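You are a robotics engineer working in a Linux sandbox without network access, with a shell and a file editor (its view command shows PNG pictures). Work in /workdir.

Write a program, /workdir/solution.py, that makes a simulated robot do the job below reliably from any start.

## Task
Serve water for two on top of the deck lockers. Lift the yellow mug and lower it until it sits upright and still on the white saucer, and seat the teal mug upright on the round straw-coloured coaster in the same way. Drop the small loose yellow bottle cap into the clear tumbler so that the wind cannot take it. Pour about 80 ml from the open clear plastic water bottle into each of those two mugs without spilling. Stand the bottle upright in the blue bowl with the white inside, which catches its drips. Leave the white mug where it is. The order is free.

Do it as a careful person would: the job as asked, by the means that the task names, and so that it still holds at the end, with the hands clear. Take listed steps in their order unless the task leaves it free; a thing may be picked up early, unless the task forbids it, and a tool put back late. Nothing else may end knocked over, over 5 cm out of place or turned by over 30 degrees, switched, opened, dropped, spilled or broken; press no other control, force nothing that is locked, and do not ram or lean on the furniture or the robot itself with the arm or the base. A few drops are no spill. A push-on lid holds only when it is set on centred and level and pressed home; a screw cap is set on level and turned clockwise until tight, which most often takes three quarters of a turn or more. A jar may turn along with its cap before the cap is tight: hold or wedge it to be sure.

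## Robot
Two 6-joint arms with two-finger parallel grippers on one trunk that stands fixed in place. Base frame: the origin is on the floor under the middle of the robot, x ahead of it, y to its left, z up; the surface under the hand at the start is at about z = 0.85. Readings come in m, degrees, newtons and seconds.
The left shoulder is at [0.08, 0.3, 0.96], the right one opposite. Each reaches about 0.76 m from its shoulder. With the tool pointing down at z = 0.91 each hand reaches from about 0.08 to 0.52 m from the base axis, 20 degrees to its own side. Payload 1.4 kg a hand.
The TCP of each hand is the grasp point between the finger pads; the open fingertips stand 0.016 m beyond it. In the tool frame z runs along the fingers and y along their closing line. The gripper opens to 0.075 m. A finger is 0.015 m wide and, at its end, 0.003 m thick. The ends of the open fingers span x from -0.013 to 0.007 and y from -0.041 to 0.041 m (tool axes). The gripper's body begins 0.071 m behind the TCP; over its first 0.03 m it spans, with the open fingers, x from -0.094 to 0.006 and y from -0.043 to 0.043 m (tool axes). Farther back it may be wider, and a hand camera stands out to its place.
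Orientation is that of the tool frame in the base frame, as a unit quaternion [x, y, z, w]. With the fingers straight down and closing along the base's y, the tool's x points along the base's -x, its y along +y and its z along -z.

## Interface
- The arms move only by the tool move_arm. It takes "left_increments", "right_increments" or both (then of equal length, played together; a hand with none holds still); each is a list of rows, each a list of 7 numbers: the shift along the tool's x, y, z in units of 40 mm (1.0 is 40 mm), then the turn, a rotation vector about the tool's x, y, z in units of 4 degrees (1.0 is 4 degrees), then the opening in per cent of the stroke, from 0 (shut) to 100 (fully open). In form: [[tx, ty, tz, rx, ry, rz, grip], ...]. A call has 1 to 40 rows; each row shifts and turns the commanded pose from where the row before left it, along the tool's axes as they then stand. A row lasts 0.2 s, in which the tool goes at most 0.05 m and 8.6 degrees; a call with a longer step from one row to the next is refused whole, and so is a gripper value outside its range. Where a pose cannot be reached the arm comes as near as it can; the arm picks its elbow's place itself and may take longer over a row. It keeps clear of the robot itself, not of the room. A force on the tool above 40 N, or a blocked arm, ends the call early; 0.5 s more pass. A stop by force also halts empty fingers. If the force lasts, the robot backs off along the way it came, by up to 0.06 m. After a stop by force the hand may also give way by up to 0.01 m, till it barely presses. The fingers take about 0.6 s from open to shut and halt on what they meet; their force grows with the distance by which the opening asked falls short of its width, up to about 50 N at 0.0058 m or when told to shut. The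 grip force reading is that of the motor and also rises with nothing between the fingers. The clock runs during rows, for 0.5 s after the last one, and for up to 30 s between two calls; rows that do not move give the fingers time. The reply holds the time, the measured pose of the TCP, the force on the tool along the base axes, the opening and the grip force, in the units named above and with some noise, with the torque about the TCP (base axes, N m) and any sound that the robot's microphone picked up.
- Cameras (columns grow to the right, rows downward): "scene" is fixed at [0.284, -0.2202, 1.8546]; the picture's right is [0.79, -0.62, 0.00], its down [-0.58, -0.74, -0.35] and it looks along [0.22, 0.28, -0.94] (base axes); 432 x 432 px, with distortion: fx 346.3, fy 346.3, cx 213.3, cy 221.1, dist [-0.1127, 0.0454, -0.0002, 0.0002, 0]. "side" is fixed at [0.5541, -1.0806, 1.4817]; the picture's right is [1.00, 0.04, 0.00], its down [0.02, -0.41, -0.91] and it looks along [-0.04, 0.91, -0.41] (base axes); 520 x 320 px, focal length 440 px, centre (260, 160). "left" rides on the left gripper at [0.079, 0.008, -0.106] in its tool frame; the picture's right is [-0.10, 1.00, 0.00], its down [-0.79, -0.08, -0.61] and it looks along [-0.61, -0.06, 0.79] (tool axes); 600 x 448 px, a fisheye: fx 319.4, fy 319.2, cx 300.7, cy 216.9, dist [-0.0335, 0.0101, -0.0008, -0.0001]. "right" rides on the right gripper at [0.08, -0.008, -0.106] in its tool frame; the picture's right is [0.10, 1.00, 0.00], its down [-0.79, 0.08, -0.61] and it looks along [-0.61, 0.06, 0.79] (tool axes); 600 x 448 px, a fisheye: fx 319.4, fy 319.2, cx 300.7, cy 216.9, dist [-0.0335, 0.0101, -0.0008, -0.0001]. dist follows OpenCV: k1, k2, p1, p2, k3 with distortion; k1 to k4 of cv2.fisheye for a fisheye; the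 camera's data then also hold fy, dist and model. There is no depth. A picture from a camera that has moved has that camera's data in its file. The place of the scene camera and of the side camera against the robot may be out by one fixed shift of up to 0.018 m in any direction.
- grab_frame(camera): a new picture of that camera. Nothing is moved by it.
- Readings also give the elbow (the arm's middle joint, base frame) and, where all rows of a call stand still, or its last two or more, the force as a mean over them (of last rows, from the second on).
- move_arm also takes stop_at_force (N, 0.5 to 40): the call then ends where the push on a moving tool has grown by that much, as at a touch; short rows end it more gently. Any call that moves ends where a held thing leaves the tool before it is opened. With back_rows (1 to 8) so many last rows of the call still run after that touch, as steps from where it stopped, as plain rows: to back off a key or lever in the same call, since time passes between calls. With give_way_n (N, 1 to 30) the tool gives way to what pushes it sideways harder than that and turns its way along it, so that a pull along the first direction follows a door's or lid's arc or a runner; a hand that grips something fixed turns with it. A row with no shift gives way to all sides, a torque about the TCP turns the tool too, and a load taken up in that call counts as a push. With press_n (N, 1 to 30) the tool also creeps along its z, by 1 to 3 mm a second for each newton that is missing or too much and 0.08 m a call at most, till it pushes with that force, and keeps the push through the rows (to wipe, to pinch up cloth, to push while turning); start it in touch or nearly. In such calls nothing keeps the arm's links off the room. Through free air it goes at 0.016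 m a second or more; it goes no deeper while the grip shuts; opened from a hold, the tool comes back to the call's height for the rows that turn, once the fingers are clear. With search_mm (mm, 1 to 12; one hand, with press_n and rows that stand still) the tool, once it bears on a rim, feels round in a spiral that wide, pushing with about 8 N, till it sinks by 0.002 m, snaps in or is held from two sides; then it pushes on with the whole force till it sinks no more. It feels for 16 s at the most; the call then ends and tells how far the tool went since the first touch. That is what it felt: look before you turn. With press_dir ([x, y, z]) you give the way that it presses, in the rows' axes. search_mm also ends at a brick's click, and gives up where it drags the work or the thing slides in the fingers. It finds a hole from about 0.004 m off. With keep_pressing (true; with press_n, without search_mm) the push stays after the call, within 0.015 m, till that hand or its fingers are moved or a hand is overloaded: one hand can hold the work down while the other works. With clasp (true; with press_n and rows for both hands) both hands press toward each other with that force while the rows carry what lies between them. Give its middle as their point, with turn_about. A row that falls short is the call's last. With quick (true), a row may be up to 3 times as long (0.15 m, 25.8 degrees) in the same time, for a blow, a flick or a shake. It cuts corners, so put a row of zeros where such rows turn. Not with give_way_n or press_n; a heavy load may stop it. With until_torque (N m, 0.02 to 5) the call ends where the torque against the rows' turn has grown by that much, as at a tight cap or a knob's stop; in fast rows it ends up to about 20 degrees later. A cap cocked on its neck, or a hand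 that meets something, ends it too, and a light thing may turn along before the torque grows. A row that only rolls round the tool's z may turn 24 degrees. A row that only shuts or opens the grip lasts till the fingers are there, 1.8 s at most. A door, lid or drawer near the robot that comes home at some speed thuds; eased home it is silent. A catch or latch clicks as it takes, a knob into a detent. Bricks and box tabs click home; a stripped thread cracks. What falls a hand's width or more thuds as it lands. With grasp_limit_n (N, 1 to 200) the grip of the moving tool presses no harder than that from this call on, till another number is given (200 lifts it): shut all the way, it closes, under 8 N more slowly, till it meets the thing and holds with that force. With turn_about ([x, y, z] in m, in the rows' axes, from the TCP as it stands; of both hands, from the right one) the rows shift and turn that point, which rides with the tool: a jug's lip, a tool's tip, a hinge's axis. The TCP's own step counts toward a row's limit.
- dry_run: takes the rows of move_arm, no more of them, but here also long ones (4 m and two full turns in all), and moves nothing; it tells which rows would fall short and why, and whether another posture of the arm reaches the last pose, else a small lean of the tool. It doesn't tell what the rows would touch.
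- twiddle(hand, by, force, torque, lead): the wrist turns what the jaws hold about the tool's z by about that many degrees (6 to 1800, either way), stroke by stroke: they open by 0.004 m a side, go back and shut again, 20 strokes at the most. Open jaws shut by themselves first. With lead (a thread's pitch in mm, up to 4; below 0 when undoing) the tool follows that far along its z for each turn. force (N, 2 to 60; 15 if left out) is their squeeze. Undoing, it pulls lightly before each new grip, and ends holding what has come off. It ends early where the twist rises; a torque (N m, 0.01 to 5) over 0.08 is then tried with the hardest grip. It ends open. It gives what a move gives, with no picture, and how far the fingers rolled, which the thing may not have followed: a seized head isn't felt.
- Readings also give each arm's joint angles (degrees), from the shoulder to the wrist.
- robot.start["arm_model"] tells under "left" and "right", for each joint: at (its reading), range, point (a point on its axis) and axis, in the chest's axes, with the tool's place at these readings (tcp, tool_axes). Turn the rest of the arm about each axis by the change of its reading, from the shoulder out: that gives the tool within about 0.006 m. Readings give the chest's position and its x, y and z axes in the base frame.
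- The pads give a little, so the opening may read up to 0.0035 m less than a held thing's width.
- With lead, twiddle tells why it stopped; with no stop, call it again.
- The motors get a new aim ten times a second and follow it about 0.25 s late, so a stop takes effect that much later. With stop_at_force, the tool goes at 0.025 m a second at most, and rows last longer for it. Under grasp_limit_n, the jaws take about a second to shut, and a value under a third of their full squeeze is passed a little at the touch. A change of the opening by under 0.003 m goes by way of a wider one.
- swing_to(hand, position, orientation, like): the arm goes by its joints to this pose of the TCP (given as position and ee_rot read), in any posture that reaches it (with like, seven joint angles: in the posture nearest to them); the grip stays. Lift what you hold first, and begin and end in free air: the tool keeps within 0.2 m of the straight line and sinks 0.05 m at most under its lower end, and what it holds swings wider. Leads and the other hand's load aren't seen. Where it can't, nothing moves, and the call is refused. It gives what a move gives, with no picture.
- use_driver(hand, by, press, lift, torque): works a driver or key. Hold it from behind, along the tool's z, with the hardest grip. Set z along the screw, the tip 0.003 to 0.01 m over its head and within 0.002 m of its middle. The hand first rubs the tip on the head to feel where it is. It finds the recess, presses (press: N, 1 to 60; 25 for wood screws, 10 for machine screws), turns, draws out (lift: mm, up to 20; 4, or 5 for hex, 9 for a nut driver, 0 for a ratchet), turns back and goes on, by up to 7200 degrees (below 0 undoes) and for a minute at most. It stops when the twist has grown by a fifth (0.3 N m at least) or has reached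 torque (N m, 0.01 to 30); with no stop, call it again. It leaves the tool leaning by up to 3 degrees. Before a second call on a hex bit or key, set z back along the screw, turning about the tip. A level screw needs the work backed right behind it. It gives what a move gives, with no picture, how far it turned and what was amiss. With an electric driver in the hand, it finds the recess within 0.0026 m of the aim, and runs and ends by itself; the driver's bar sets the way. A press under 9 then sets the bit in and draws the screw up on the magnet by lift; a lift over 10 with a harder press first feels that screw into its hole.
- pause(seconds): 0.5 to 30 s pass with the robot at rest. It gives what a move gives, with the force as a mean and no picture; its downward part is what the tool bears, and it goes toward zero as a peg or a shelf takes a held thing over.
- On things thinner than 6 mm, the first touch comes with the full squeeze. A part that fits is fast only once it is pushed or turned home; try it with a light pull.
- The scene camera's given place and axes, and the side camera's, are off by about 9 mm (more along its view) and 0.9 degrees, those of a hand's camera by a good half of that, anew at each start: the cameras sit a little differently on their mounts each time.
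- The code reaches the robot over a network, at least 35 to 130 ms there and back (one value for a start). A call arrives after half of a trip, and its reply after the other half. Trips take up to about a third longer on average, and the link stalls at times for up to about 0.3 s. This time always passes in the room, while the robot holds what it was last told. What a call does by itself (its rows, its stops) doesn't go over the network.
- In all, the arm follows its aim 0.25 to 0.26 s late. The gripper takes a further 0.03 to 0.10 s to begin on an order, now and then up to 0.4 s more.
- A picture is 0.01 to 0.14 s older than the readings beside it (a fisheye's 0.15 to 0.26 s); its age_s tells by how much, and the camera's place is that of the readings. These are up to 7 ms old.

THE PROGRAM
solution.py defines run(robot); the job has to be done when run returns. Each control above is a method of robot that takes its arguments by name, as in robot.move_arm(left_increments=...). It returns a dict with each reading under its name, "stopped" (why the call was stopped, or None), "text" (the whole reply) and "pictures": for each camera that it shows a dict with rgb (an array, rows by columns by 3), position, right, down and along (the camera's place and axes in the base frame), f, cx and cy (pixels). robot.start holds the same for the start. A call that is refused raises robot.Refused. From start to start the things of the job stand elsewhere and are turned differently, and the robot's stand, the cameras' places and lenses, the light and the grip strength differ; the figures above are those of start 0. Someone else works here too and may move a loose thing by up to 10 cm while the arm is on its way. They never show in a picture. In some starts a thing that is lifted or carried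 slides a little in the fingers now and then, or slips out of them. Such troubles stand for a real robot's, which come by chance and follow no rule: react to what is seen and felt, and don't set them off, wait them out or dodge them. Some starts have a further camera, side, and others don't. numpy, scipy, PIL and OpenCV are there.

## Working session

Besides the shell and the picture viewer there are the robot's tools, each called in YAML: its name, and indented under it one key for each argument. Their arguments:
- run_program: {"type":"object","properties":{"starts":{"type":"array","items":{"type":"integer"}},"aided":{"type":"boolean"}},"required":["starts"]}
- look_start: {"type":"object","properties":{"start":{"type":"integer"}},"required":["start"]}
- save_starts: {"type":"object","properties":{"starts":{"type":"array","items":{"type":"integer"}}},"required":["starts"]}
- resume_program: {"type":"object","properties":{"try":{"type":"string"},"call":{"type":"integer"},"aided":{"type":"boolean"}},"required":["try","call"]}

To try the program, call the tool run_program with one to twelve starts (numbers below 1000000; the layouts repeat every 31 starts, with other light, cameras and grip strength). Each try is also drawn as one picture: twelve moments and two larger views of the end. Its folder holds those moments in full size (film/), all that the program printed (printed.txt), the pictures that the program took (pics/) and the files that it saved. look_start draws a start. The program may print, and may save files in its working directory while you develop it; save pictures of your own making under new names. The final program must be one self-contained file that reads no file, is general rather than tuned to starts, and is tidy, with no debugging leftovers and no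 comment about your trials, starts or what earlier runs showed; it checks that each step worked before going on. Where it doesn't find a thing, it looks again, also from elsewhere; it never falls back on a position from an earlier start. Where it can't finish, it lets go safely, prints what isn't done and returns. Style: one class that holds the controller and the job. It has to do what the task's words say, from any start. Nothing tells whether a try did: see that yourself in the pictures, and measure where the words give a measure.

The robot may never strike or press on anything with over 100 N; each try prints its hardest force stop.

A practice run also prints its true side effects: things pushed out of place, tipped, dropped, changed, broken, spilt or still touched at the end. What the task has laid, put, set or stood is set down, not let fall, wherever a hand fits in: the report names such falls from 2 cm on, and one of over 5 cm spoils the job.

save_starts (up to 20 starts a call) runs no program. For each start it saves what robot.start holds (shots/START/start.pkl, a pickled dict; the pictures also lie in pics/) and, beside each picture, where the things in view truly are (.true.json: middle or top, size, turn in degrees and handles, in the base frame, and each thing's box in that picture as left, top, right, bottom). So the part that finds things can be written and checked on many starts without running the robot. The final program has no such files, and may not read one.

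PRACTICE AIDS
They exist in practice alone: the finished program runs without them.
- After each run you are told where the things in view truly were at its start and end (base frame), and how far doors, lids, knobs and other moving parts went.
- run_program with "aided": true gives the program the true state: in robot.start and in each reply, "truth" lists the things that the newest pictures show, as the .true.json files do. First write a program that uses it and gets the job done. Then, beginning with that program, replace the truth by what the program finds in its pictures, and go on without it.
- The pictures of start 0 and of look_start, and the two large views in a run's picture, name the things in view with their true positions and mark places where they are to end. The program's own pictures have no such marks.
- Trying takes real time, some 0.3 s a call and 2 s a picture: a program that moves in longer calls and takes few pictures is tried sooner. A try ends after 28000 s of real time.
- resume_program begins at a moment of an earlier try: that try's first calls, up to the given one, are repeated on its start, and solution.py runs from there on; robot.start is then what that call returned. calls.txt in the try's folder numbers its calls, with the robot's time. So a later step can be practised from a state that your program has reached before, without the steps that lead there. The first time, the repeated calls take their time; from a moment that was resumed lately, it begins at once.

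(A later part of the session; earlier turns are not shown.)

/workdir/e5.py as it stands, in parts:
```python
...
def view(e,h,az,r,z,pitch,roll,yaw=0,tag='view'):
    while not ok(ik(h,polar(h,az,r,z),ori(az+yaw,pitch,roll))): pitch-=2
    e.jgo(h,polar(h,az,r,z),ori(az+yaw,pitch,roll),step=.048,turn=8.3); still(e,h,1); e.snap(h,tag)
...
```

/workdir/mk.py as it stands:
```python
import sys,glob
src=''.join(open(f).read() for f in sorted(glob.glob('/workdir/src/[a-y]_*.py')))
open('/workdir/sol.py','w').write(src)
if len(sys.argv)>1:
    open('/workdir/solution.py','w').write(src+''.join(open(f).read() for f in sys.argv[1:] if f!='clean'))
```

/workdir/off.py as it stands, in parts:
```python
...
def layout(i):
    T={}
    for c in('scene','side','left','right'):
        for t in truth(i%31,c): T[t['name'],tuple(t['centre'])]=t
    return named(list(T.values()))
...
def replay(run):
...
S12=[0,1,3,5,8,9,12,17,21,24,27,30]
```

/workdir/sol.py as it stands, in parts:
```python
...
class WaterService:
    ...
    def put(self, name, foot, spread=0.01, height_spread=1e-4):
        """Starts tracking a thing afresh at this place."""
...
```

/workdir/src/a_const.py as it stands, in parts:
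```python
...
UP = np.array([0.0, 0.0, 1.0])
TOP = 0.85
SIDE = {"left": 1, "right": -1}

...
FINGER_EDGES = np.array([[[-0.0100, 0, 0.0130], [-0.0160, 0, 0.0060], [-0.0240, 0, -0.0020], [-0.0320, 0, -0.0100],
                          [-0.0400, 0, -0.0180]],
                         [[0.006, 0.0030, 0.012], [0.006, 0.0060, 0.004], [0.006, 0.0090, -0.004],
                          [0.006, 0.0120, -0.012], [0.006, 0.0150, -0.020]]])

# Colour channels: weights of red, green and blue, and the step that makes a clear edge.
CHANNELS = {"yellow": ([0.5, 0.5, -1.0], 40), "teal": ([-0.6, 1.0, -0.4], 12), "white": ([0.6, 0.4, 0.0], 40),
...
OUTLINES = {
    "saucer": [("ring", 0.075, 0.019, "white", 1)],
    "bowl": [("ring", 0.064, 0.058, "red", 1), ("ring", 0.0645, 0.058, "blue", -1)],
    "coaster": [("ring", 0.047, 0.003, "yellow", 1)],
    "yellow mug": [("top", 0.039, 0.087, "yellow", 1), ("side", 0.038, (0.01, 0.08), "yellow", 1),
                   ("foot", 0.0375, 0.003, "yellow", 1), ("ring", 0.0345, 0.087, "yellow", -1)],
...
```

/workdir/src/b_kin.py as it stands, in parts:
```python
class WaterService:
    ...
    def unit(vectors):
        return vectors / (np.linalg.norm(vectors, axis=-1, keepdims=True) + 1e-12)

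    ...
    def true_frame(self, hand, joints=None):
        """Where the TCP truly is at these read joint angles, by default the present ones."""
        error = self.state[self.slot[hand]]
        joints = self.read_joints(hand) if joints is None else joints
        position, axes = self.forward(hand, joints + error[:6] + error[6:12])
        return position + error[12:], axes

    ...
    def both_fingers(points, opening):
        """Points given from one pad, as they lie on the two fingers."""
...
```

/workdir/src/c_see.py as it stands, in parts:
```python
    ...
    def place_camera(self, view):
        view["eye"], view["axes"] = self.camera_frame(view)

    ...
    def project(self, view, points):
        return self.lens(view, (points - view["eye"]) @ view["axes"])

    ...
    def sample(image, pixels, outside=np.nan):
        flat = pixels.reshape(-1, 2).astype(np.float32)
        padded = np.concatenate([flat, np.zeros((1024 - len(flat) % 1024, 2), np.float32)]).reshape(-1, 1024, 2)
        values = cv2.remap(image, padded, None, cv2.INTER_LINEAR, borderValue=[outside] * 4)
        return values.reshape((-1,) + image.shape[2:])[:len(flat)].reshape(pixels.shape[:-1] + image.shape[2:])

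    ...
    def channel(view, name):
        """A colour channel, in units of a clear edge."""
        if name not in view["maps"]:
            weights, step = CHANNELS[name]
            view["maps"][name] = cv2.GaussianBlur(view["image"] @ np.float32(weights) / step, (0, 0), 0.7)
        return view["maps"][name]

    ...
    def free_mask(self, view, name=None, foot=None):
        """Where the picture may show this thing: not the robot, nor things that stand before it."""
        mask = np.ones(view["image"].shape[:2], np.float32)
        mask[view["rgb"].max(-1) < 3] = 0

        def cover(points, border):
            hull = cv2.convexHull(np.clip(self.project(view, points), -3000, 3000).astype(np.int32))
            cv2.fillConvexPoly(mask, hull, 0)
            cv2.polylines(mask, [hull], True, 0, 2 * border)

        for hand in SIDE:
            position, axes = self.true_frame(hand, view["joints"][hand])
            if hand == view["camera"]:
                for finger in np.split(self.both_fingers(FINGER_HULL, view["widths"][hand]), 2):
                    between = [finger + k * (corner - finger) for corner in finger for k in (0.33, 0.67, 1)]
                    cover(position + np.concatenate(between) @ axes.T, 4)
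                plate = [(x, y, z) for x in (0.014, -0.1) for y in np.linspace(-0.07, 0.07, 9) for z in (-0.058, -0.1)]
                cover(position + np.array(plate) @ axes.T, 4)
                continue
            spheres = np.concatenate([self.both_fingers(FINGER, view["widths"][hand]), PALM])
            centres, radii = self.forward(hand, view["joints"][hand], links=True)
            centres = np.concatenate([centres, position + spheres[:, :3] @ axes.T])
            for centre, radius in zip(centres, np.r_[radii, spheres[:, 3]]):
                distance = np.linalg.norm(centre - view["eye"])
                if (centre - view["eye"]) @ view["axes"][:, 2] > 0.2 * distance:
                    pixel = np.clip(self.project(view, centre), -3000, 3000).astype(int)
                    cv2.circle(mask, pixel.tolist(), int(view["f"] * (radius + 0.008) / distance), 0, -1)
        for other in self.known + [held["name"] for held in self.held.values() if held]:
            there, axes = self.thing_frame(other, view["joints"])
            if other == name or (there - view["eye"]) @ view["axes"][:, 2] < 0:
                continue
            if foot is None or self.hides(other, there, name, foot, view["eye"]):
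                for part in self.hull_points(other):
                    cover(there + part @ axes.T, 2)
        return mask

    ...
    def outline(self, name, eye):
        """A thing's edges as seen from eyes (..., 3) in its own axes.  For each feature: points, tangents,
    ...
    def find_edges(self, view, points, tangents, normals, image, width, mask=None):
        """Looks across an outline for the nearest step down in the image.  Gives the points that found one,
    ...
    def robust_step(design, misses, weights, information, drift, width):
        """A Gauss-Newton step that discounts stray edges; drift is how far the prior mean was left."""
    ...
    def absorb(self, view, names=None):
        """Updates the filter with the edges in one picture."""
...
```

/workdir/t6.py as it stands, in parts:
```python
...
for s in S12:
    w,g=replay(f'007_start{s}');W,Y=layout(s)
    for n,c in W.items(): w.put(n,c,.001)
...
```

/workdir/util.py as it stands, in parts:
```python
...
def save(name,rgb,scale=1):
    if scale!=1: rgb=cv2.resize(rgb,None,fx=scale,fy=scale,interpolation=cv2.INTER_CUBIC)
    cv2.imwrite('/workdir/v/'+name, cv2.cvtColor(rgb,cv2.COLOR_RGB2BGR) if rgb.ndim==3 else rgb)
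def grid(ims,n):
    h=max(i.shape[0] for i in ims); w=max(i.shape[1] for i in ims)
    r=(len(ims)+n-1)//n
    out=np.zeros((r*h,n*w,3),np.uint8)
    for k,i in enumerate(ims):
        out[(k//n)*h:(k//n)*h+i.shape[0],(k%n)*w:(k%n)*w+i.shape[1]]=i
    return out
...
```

View /workdir/v/a.png

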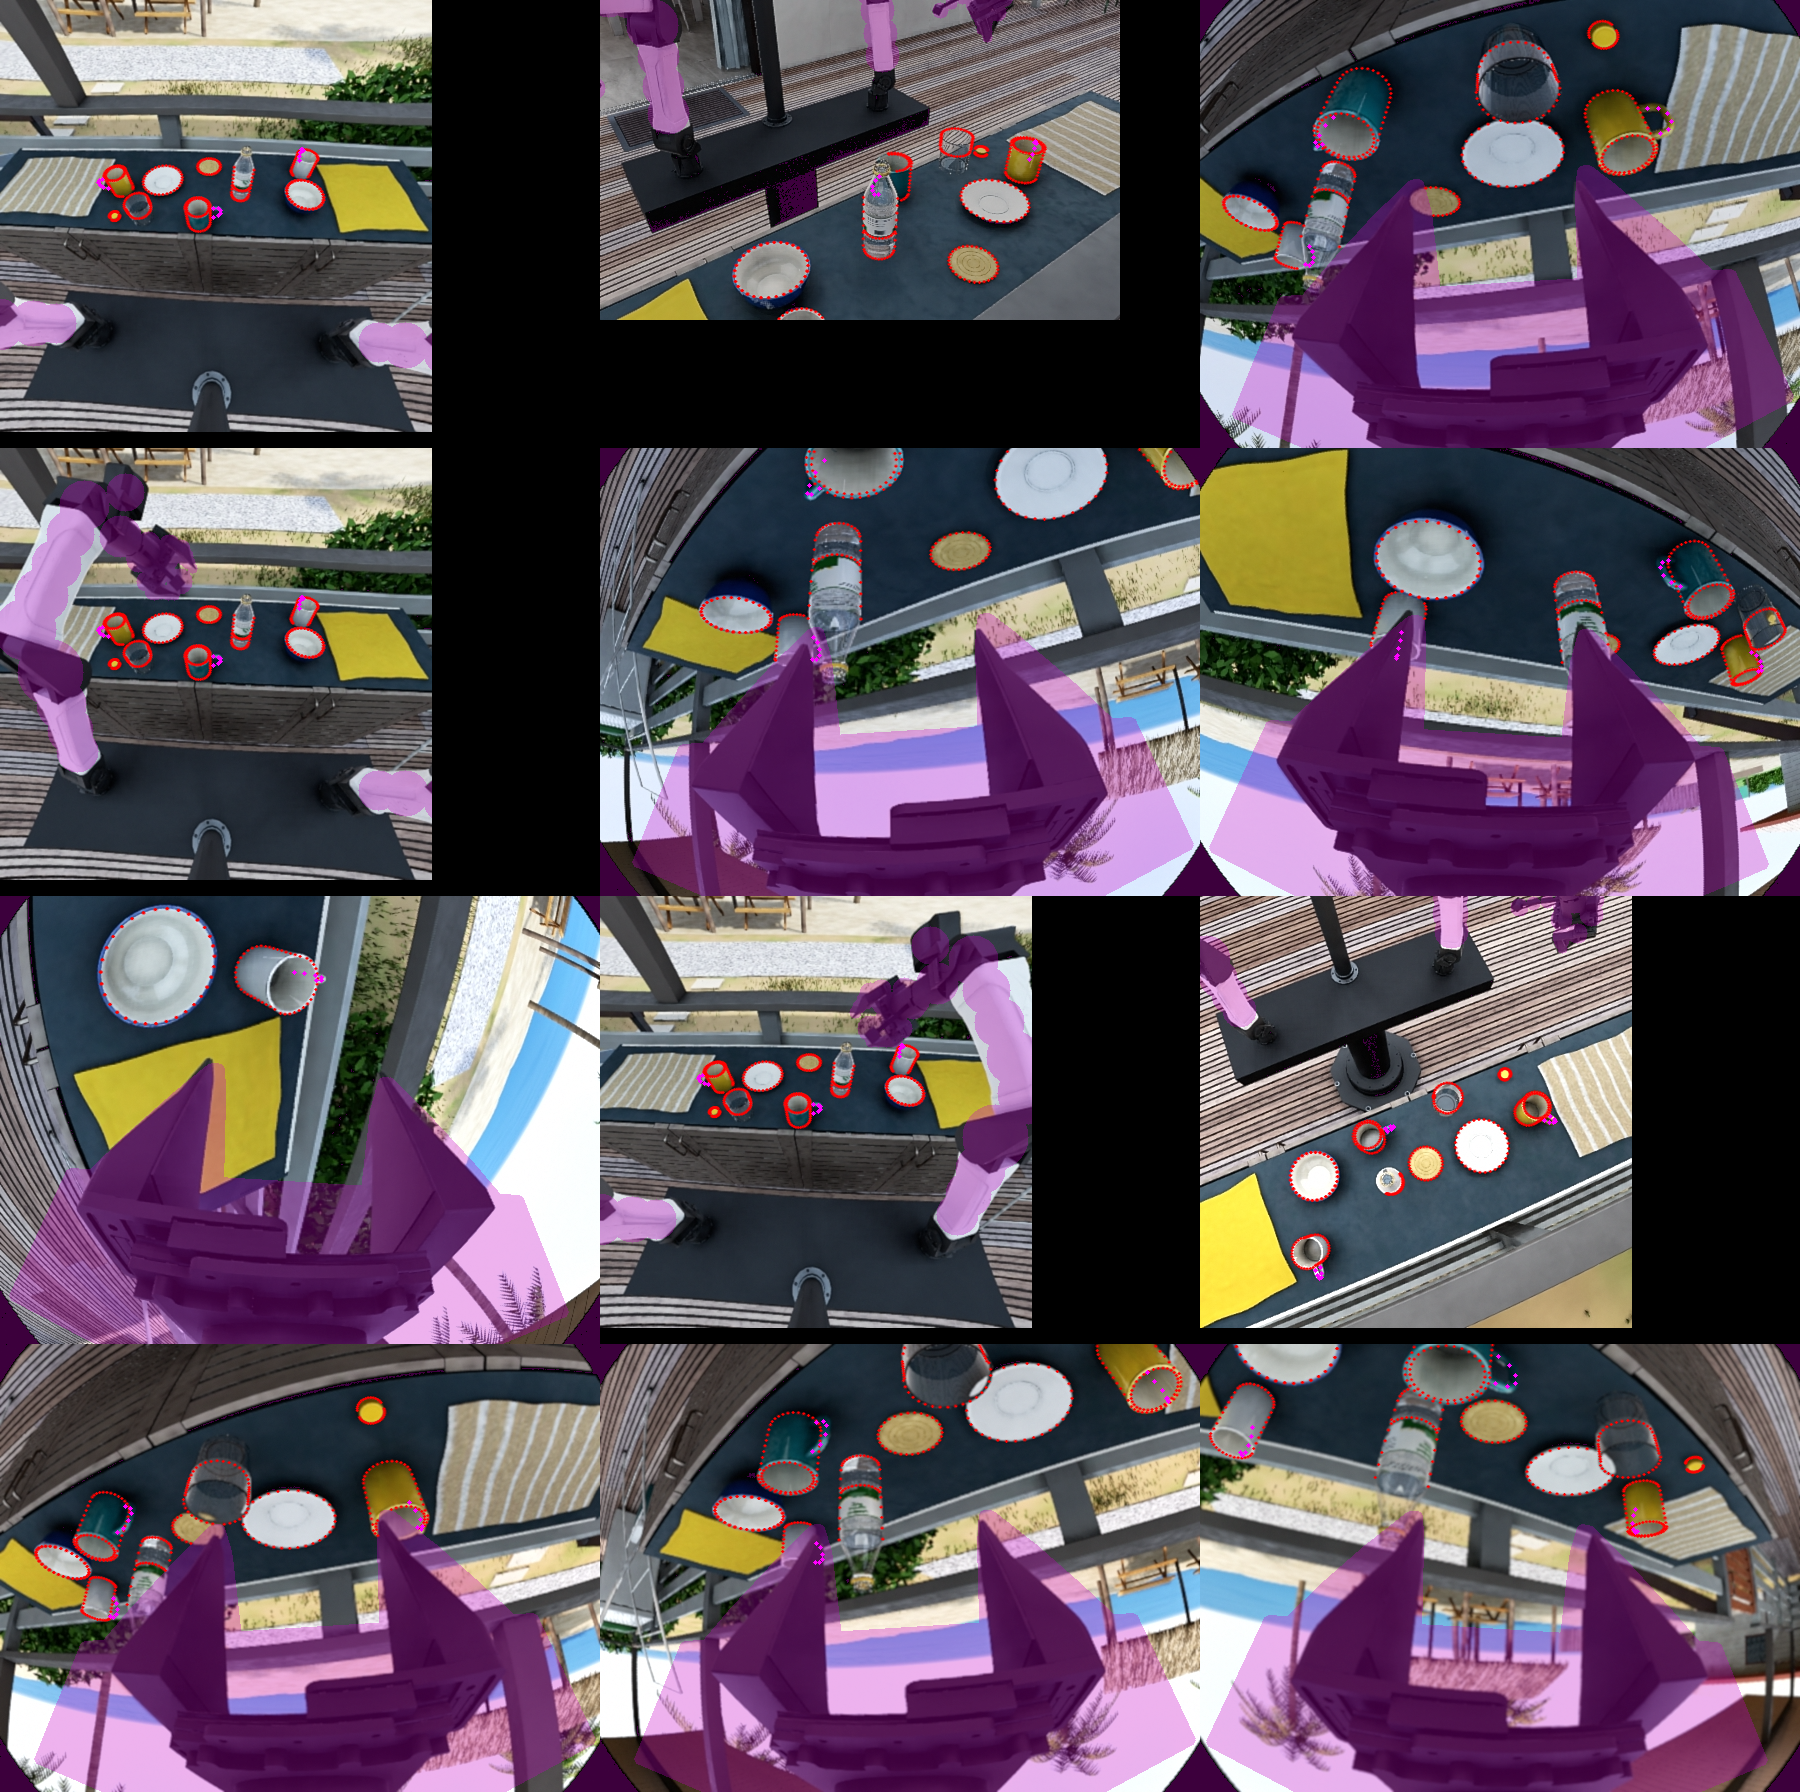

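```bash
cd /workdir && python - <<'E'
s=open('src/c_see.py').read()
s=s.replace('''        mask[view["rgb"].max(-1) < 3] = 0

''','''
''')
s=s.replace('''                plate = [(x, y, z) for x in (0.014, -0.1) for y in np.linspace(-0.07, 0.07, 9) for z in (-0.058, -0.1)]
                cover(position + np.array(plate) @ axes.T, 4)
                continue
''','''                for edge in np.arange(-0.05, 0.05, 0.02):
                    plate = [(x, y, z) for x in (0.008, -0.1) for y in (edge, edge + 0.02) for z in (-0.058, -0.1)]
                    cover(position + np.array(plate) @ axes.T, 4)
                cv2.circle(mask, (int(view["cx"]), int(view["cy"])), int(1.02 * view["f"]) + 100, 0, 200)
                continue
''')
s=s.replace('''                distance = np.linalg.norm(centre - view["eye"])
                if (centre - view["eye"]) @ view["axes"][:, 2] > 0.2 * distance:
                    pixel = np.clip(self.project(view, centre), -3000, 3000).astype(int)
                    cv2.circle(mask, pixel.tolist(), int(view["f"] * (radius + 0.008) / distance), 0, -1)
''','''                if (centre - view["eye"]) @ view["axes"][:, 2] > radius:
                    cover(centre + BALL * (radius + 0.008), 1)
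''')
s+='''    def calibrate_mount(self, view):
        """Finds where a hand's camera sits, from the edges of the open fingers.  Tells whether it worked."""
        hand = view["camera"]
        position, axes = self.true_frame(hand, view["joints"][hand])
        opening, steps = view["widths"][hand], np.linspace(0, 1, 4, endpoint=False)[:, None]
        points = (FINGER_EDGES[:, :-1, None] + steps * np.diff(FINGER_EDGES, axis=1)[:, :, None]).reshape(-1, 3)
        tangents = np.repeat(np.diff(FINGER_EDGES, axis=1), len(steps), 1).reshape(-1, 3)
        outward = np.repeat([[0, -1, 0], [0, 1, 0]], len(points) // 2, 0)
        points = position + self.both_fingers(points, opening) @ axes.T
        tangents, outward = (self.both_fingers(vectors, 0) @ axes.T for vectors in (tangents, outward))
        dark, nominal = -self.channel(view, "red"), self.mount[hand][0].copy()
        shifts = self.random.normal(0, 0.006, (4000, 1, 3))
        inner, outer = (self.sample(dark, self.project(view, points + k * outward - shifts @ axes.T))
                        for k in (-0.002, 0.002))
        self.mount[hand][0] = nominal + shifts[np.nan_to_num(np.tanh(inner - outer)).sum(-1).argmax(), 0]
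        for width in (5, 3, 2, 2):
            self.place_camera(view)
            _, gradients, misses = self.find_edges(view, points, tangents, outward, dark, width)
            self.mount[hand][0] += self.robust_step(-gradients @ axes, misses, np.full(len(misses), 0.3),
                                                    np.eye(3) / 0.005 ** 2, self.mount[hand][0] - nominal, width)[0]
        if (np.abs(misses) < 1).sum() < 0.7 * len(points):
            self.mount[hand][0] = nominal
            return False
        return True

'''
open('src/c_see.py','w').write(s)
s=open('src/a_const.py').read()
s=s.replace('''TOP = 0.85
''','''BALL = np.array([(np.cos(a) * np.cos(b), np.sin(a) * np.cos(b), np.sin(b))
                 for a in np.arange(8) * np.pi / 4 for b in np.arange(-2, 3) * np.pi / 4])
TOP = 0.85
''')
open('src/a_const.py','w').write(s)
E
python mk.py && cat > t7.py <<'E'
from off import *
D=[]
for s in S12:
    w,g=replay(f'007_start{s}')
    for t,v in g:
        if t=='sky': D.append((w,v,w.mount[v['camera']][0].copy()))
E=sol.FINGER_EDGES
for it in range(12):
    M=[];A=[];b=[];oks=[]
    for w,v,nom in D:
        h=v['camera'];w.mount[h][0]=nom.copy();w.place_camera(v)
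        import types
        keep={}
        orig=w.robust_step
        def rs(*a):
            r=orig(*a);keep['m']=w.mount[h][0]+r[0];return r
        w.robust_step=rs
        oks.append(w.calibrate_mount(v));del w.robust_step
        w.mount[h][0]=keep['m'];w.place_camera(v);M.append(keep['m']-nom)
        p,R=w.true_frame(h,v['joints'][h])
        T=np.gradient(E,axis=1).reshape(-1,3);O=np.repeat([[0,-1,0],[0,1,0]],E.shape[1],0)
        P=p+w.both_fingers(E.reshape(-1,3),v['widths'][h])@R.T;T=w.both_fingers(T,0)@R.T;O=w.both_fingers(O,0)@R.T
        r=np.full(len(P),np.nan)
        for i in range(len(P)):
            _,G,m=w.find_edges(v,P[i:i+1],T[i:i+1],O[i:i+1],-w.channel(v,'red'),4)
            if len(m):
                inner=(i//E.shape[1])%2==0
                r[i]=m[0]/(G[0]@(R[:,0] if inner else O[i])) if not inner else m[0]/(G[0]@O[i])
        b.append(r.reshape(2,2,-1))
    b=np.array(b);med=np.nanmedian(b,(0,1));M=np.array(M)
    E[0,:,1]-=med[0];E[1,:,1]+=med[1]
    m=M.mean(0);E[...,0]-=m[0]*.7;E[...,2]-=m[2]*.7
    print(it,sum(oks),M[0::2].mean(0)*1000,M[1::2].mean(0)*1000,M.std(0)*1000,(med*1000).ravel())
print(np.round(E,4).tolist());print((np.nanstd(b,(0,1))*1000));print(M*1000)
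ims=[]
for w,v,nom in D[:12]:
    h=v['camera'];p,R=w.true_frame(h,v['joints'][h]);im=cv2.resize((255*(v['rgb']/255)**.6).astype(np.uint8),None,fx=2,fy=2)
    for q in w.project(v,p+w.both_fingers(E.reshape(-1,3),v['widths'][h])@R.T): cv2.circle(im,tuple(np.round(q*2+.5).astype(int)),2,(255,0,0),-1)
    ims.append(im[320:620,280:920])
save('a.png',grid(ims,3))
E
python t7.py
```

```text
0 0 [-1.   1.6  8.1] [ 0.2 -0.1  8.7] [4.7 3.8 4.2] [ 0.1  0.2 -0.5 -1.2 -1.7  1.2  1.2 -0.3 -0.1  0.2]
1 23 [-0.7  1.4  2.5] [0.6 0.  2.4] [4.9 3.7 5.1] [ 0.  -0.  -0.  -0.  -0.2  1.8 -0.2  0.  -0.   0. ]
2 24 [-0.6  1.4  0.7] [0.7 0.  0.7] [4.9 3.8 5.1] [-0.  -0.  -0.  -0.  -0.  -0.2  0.1  0.   0.   0. ]
3 24 [-0.6  1.5  0.2] [0.7 0.  0.2] [4.9 3.8 5.1] [-0. -0. -0. -0. -0.  0.  0.  0.  0.  0.]
4 24 [-0.6  1.5  0. ] [ 0.7 -0.   0. ] [4.9 3.8 5.1] [-0. -0. -0. -0. -0.  0.  0.  0.  0.  0.]
5 24 [-0.6  1.5 -0. ] [ 0.7 -0.  -0. ] [4.9 3.8 5.1] [-0. -0. -0. -0. -0.  0.  0.  0.  0.  0.]
6 24 [-0.6  1.5 -0. ] [ 0.7 -0.  -0. ] [4.9 3.8 5.1] [-0. -0. -0. -0. -0.  0.  0.  0.  0.  0.]
7 24 [-0.6  1.5 -0. ] [ 0.7 -0.  -0. ] [4.9 3.8 5.1] [-0. -0. -0. -0. -0.  0.  0.  0.  0.  0.]
8 24 [-0.6  1.5 -0. ] [ 0.7 -0.  -0. ] [4.9 3.8 5.1] [-0. -0. -0. -0. -0.  0.  0.  0.  0.  0.]
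9 24 [-0.6  1.5 -0. ] [ 0.7 -0.  -0. ] [4.9 3.8 5.1] [-0. -0. -0. -0. -0.  0.  0.  0.  0.  0.]
10 24 [-0.6  1.5 -0. ] [ 0.7 -0.  -0. ] [4.9 3.8 5.1] [-0. -0. -0. -0. -0.  0.  0.  0.  0.  0.]
11 24 [-0.6  1.5 -0. ] [ 0.7 -0.  -0. ] [4.9 3.8 5.1] [-0. -0. -0. -0. -0.  0.  0.  0.  0.  0.]
[[[-0.01, -0.0, 0.0049], [-0.016, -0.0, -0.0021], [-0.024, 0.0006, -0.0101], [-0.032, 0.0013, -0.0181], [-0.04, 0.002, -0.0261]], [[0.006, 0.0059, 0.0039], [0.006, 0.0073, -0.0041], [0.006, 0.0089, -0.0121], [0.006, 0.0121, -0.0201], [0.006, 0.0155, -0.0281]]]
[[0.3 0.2 0.2 0.1 0.3]
 [0.2 0.5 0.2 0.2 0.3]]
[[ 3.6  3.5 -5.5]
 [ 4.3 -7.1  3.3]
 [ 4.7 -0.9 -2.5]
 [ 6.4 -2.  -0.9]
 [ 7.8  2.8 -1. ]
 [ 5.3  5.2 -0.6]
 [-5.1 -1.7 -0.6]
 [ 0.4  1.1 -5.6]
 [ 1.9  5.   2.5]
 [-4.   3.4 -5. ]
 [ 2.1 -3.5 -8.2]
 [-7.4 -5.7 12.3]
 [-9.8  3.   9.5]
 [ 5.6 -1.8  4.3]
 [-7.4  2.4  4.7]
 [ 1.  -0.7 -5.1]
 [-3.2 -1.4  2.2]
 [-2.2  4.2 -2.6]
 [-6.3  2.7  0.1]
 [-4.7 -2.4  6.3]
 [ 4.3  2.2 -4.8]
 [-0.2 -3.6  0.9]
 [-0.1  3.6  3.1]
 [ 3.8  9.2 -7.7]]
```

View /workdir/v/a.png

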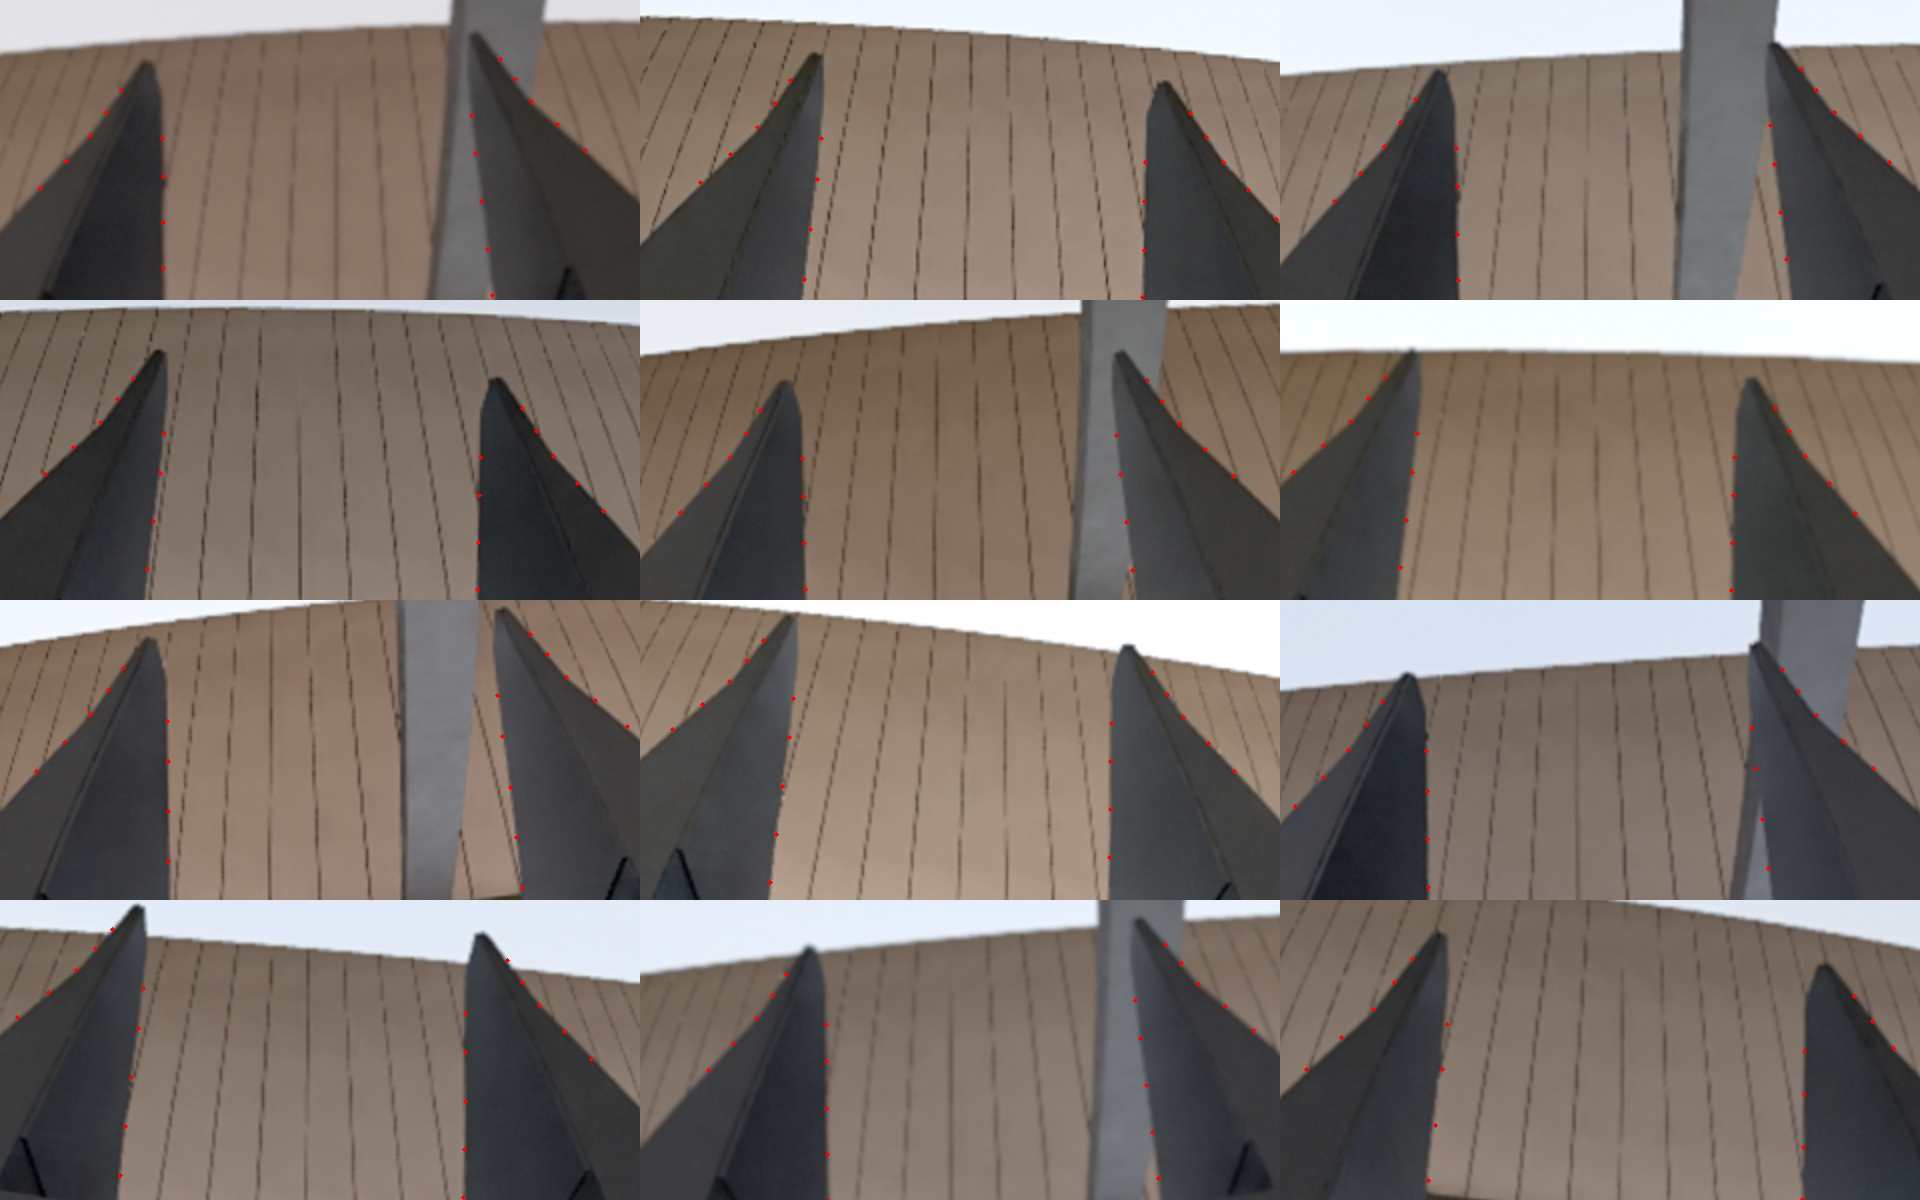

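```bash
cd /workdir && python - <<'E'
import re
s=open('src/a_const.py').read()
a=s.index('FINGER_EDGES');b=s.index('# Colour')
s=s[:a]+'''FINGER_EDGES = np.array([[[-0.010, 0, 0.0049], [-0.016, 0, -0.0021], [-0.024, 0.0006, -0.0101],
                          [-0.032, 0.0013, -0.0181], [-0.040, 0.002, -0.0261]],
                         [[0.006, 0.0059, 0.0039], [0.006, 0.0073, -0.0041], [0.006, 0.0089, -0.0121],
                          [0.006, 0.0121, -0.0201], [0.006, 0.0155, -0.0281]]])

'''+s[b:]
open('src/a_const.py','w').write(s)
E
python mk.py && cat > t6.py <<'E'
from off import *
D=[];ims=[]
for s in S12:
    w,g=replay(f'007_start{s}');W,Y=layout(s);V=[]
    for t,v in g:
        if t=='sky':
            assert w.calibrate_mount(v)
            h=v['camera'];w.place_camera(v);p,R=w.true_frame(h,v['joints'][h]);im=cv2.resize((255*(v['rgb']/255)**.6).astype(np.uint8),None,fx=4,fy=4)
            U=w.project(v,p+w.both_fingers([[.006,0,.016],[.006,.003,.016],[-.004,0,.016],[-.009,0,.016]],v['widths'][h])@R.T)
            for q in U: cv2.circle(im,tuple(np.round(q*4+1.5).astype(int)),2,(255,0,0),-1)
            for k in(0,4): c=(U[k]*4).astype(int);ims.append(im[c[1]-40:c[1]+120,c[0]-80:c[0]+80])
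        elif t=='view' or (t=='snap' and 0): V.append(v)
    if s==24: del W['tumbler']
    D.append((w,V,W,Y,w.state.copy(),w.covariance.copy()))
save('a.png',grid(ims[:24],8))
for it in range(4):
    res={}
    for w,V,W,Y,x0,P0 in D:
        w.state=x0.copy();w.covariance=P0.copy();w.handle=Y
        for v in V:
            for n in W: w.put(n,W[n],.0003)
            w.place_camera(v);w.absorb(v)
            for n in w.known:
                f=W[n];m=w.free_mask(v,n,f)
                for k,(P,T,N,sh,c,sg) in enumerate(w.outline(n,v['eye']-f)):
                    p,G,mi=w.find_edges(v,f+P[sh],T[sh],N[sh],sg*w.channel(v,c),3,m)
                    g=np.linalg.norm(G,axis=1);rad=w.unit((p-f)*[1,1,0])
                    res.setdefault((n,k),[]).append(np.c_[(G*rad).sum(1)/g,G[:,2]/g,mi/g*1000])
    for (n,k),x in res.items():
        x=np.concatenate(x);d=np.zeros(2)
        for _ in range(10):
            wt=1/(1+((x[:,2]-x[:,:2]@d)/1.)**2);d=np.linalg.solve(x[:,:2].T@(x[:,:2]*wt[:,None])+np.eye(2)*5,x[:,:2].T@(wt*x[:,2]))
        o=list(sol.OUTLINES[n][k]);o[1]=round(float(o[1]+d[0]/1000),4)
        if o[0]!='side':o[2]=round(float(o[2]+d[1]/1000),4)
        sol.OUTLINES[n][k]=tuple(o)
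        if it==3: print(n,o,len(x),d,'%.2f'%(1.48*np.median(np.abs(x[:,2]-x[:,:2]@d))))
E
time python t6.py
```

```text
teal mug ['top', 0.0397, 0.0889, 'teal', 1] 957 [-0. -0.] 0.48
teal mug ['side', 0.0382, (0.01, 0.08), 'teal', 1] 758 [0. 0.] 1.07
teal mug ['foot', 0.0364, 0.0031, 'teal', 1] 618 [-0. -0.] 0.87
teal mug ['ring', 0.0353, 0.0869, 'teal', -1] 1726 [ 0. -0.] 0.60
coaster ['ring', 0.0475, 0.0024, 'yellow', 1] 1751 [-0.  0.] 0.58
cap ['top', 0.0152, 0.0112, 'yellow', 1] 832 [ 0.  -0.1] 0.27
cap ['foot', 0.0151, -0.0007, 'yellow', 1] 688 [-0.  -0.1] 0.42
tumbler ['top', 0.0378, 0.09, 'pale', 1] 924 [ 0.  -0.1] 0.90
tumbler ['side', 0.0394, (0.06, 0.088), 'pale', 1] 812 [ 0. -0.] 1.24
tumbler ['foot', 0.0384, 0.0513, 'pale', 1] 669 [ 0.1 -0.1] 0.70
yellow mug ['top', 0.0395, 0.0894, 'yellow', 1] 801 [0. 0.] 0.66
yellow mug ['side', 0.038, (0.01, 0.08), 'yellow', 1] 853 [ 0. -0.] 1.04
yellow mug ['foot', 0.0366, 0.0018, 'yellow', 1] 775 [-0.1 -0. ] 0.43
yellow mug ['ring', 0.0346, 0.0864, 'yellow', -1] 1625 [0.  0.1] 0.89
saucer ['ring', 0.0753, 0.0189, 'white', 1] 1856 [0.  0.1] 0.48
bottle ['side', 0.0323, (0.01, 0.135), 'pale', 1] 856 [0. 0.] 0.73
bottle ['foot', 0.0312, 0.002, 'pale', 1] 729 [ 0.  -0.1] 0.42
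bottle ['face', 0.0327, 0.0619, 'green', 1] 659 [ 0.1 -0. ] 0.99
bowl ['ring', 0.0649, 0.0561, 'red', 1] 1743 [ 0.  -0.1] 1.01
bowl ['ring', 0.0636, 0.0566, 'blue', -1] 1656 [-0.  -0.1] 0.58
white mug ['top', 0.0398, 0.0884, 'white', 1] 494 [0.  0.2] 0.58
white mug ['side', 0.0384, (0.01, 0.08), 'white', 1] 556 [ 0. -0.] 1.00
white mug ['foot', 0.0371, 0.0023, 'white', 1] 546 [0.  0.1] 0.33
real	2m36.166s
user	3m15.761s
sys	0m4.018s
```

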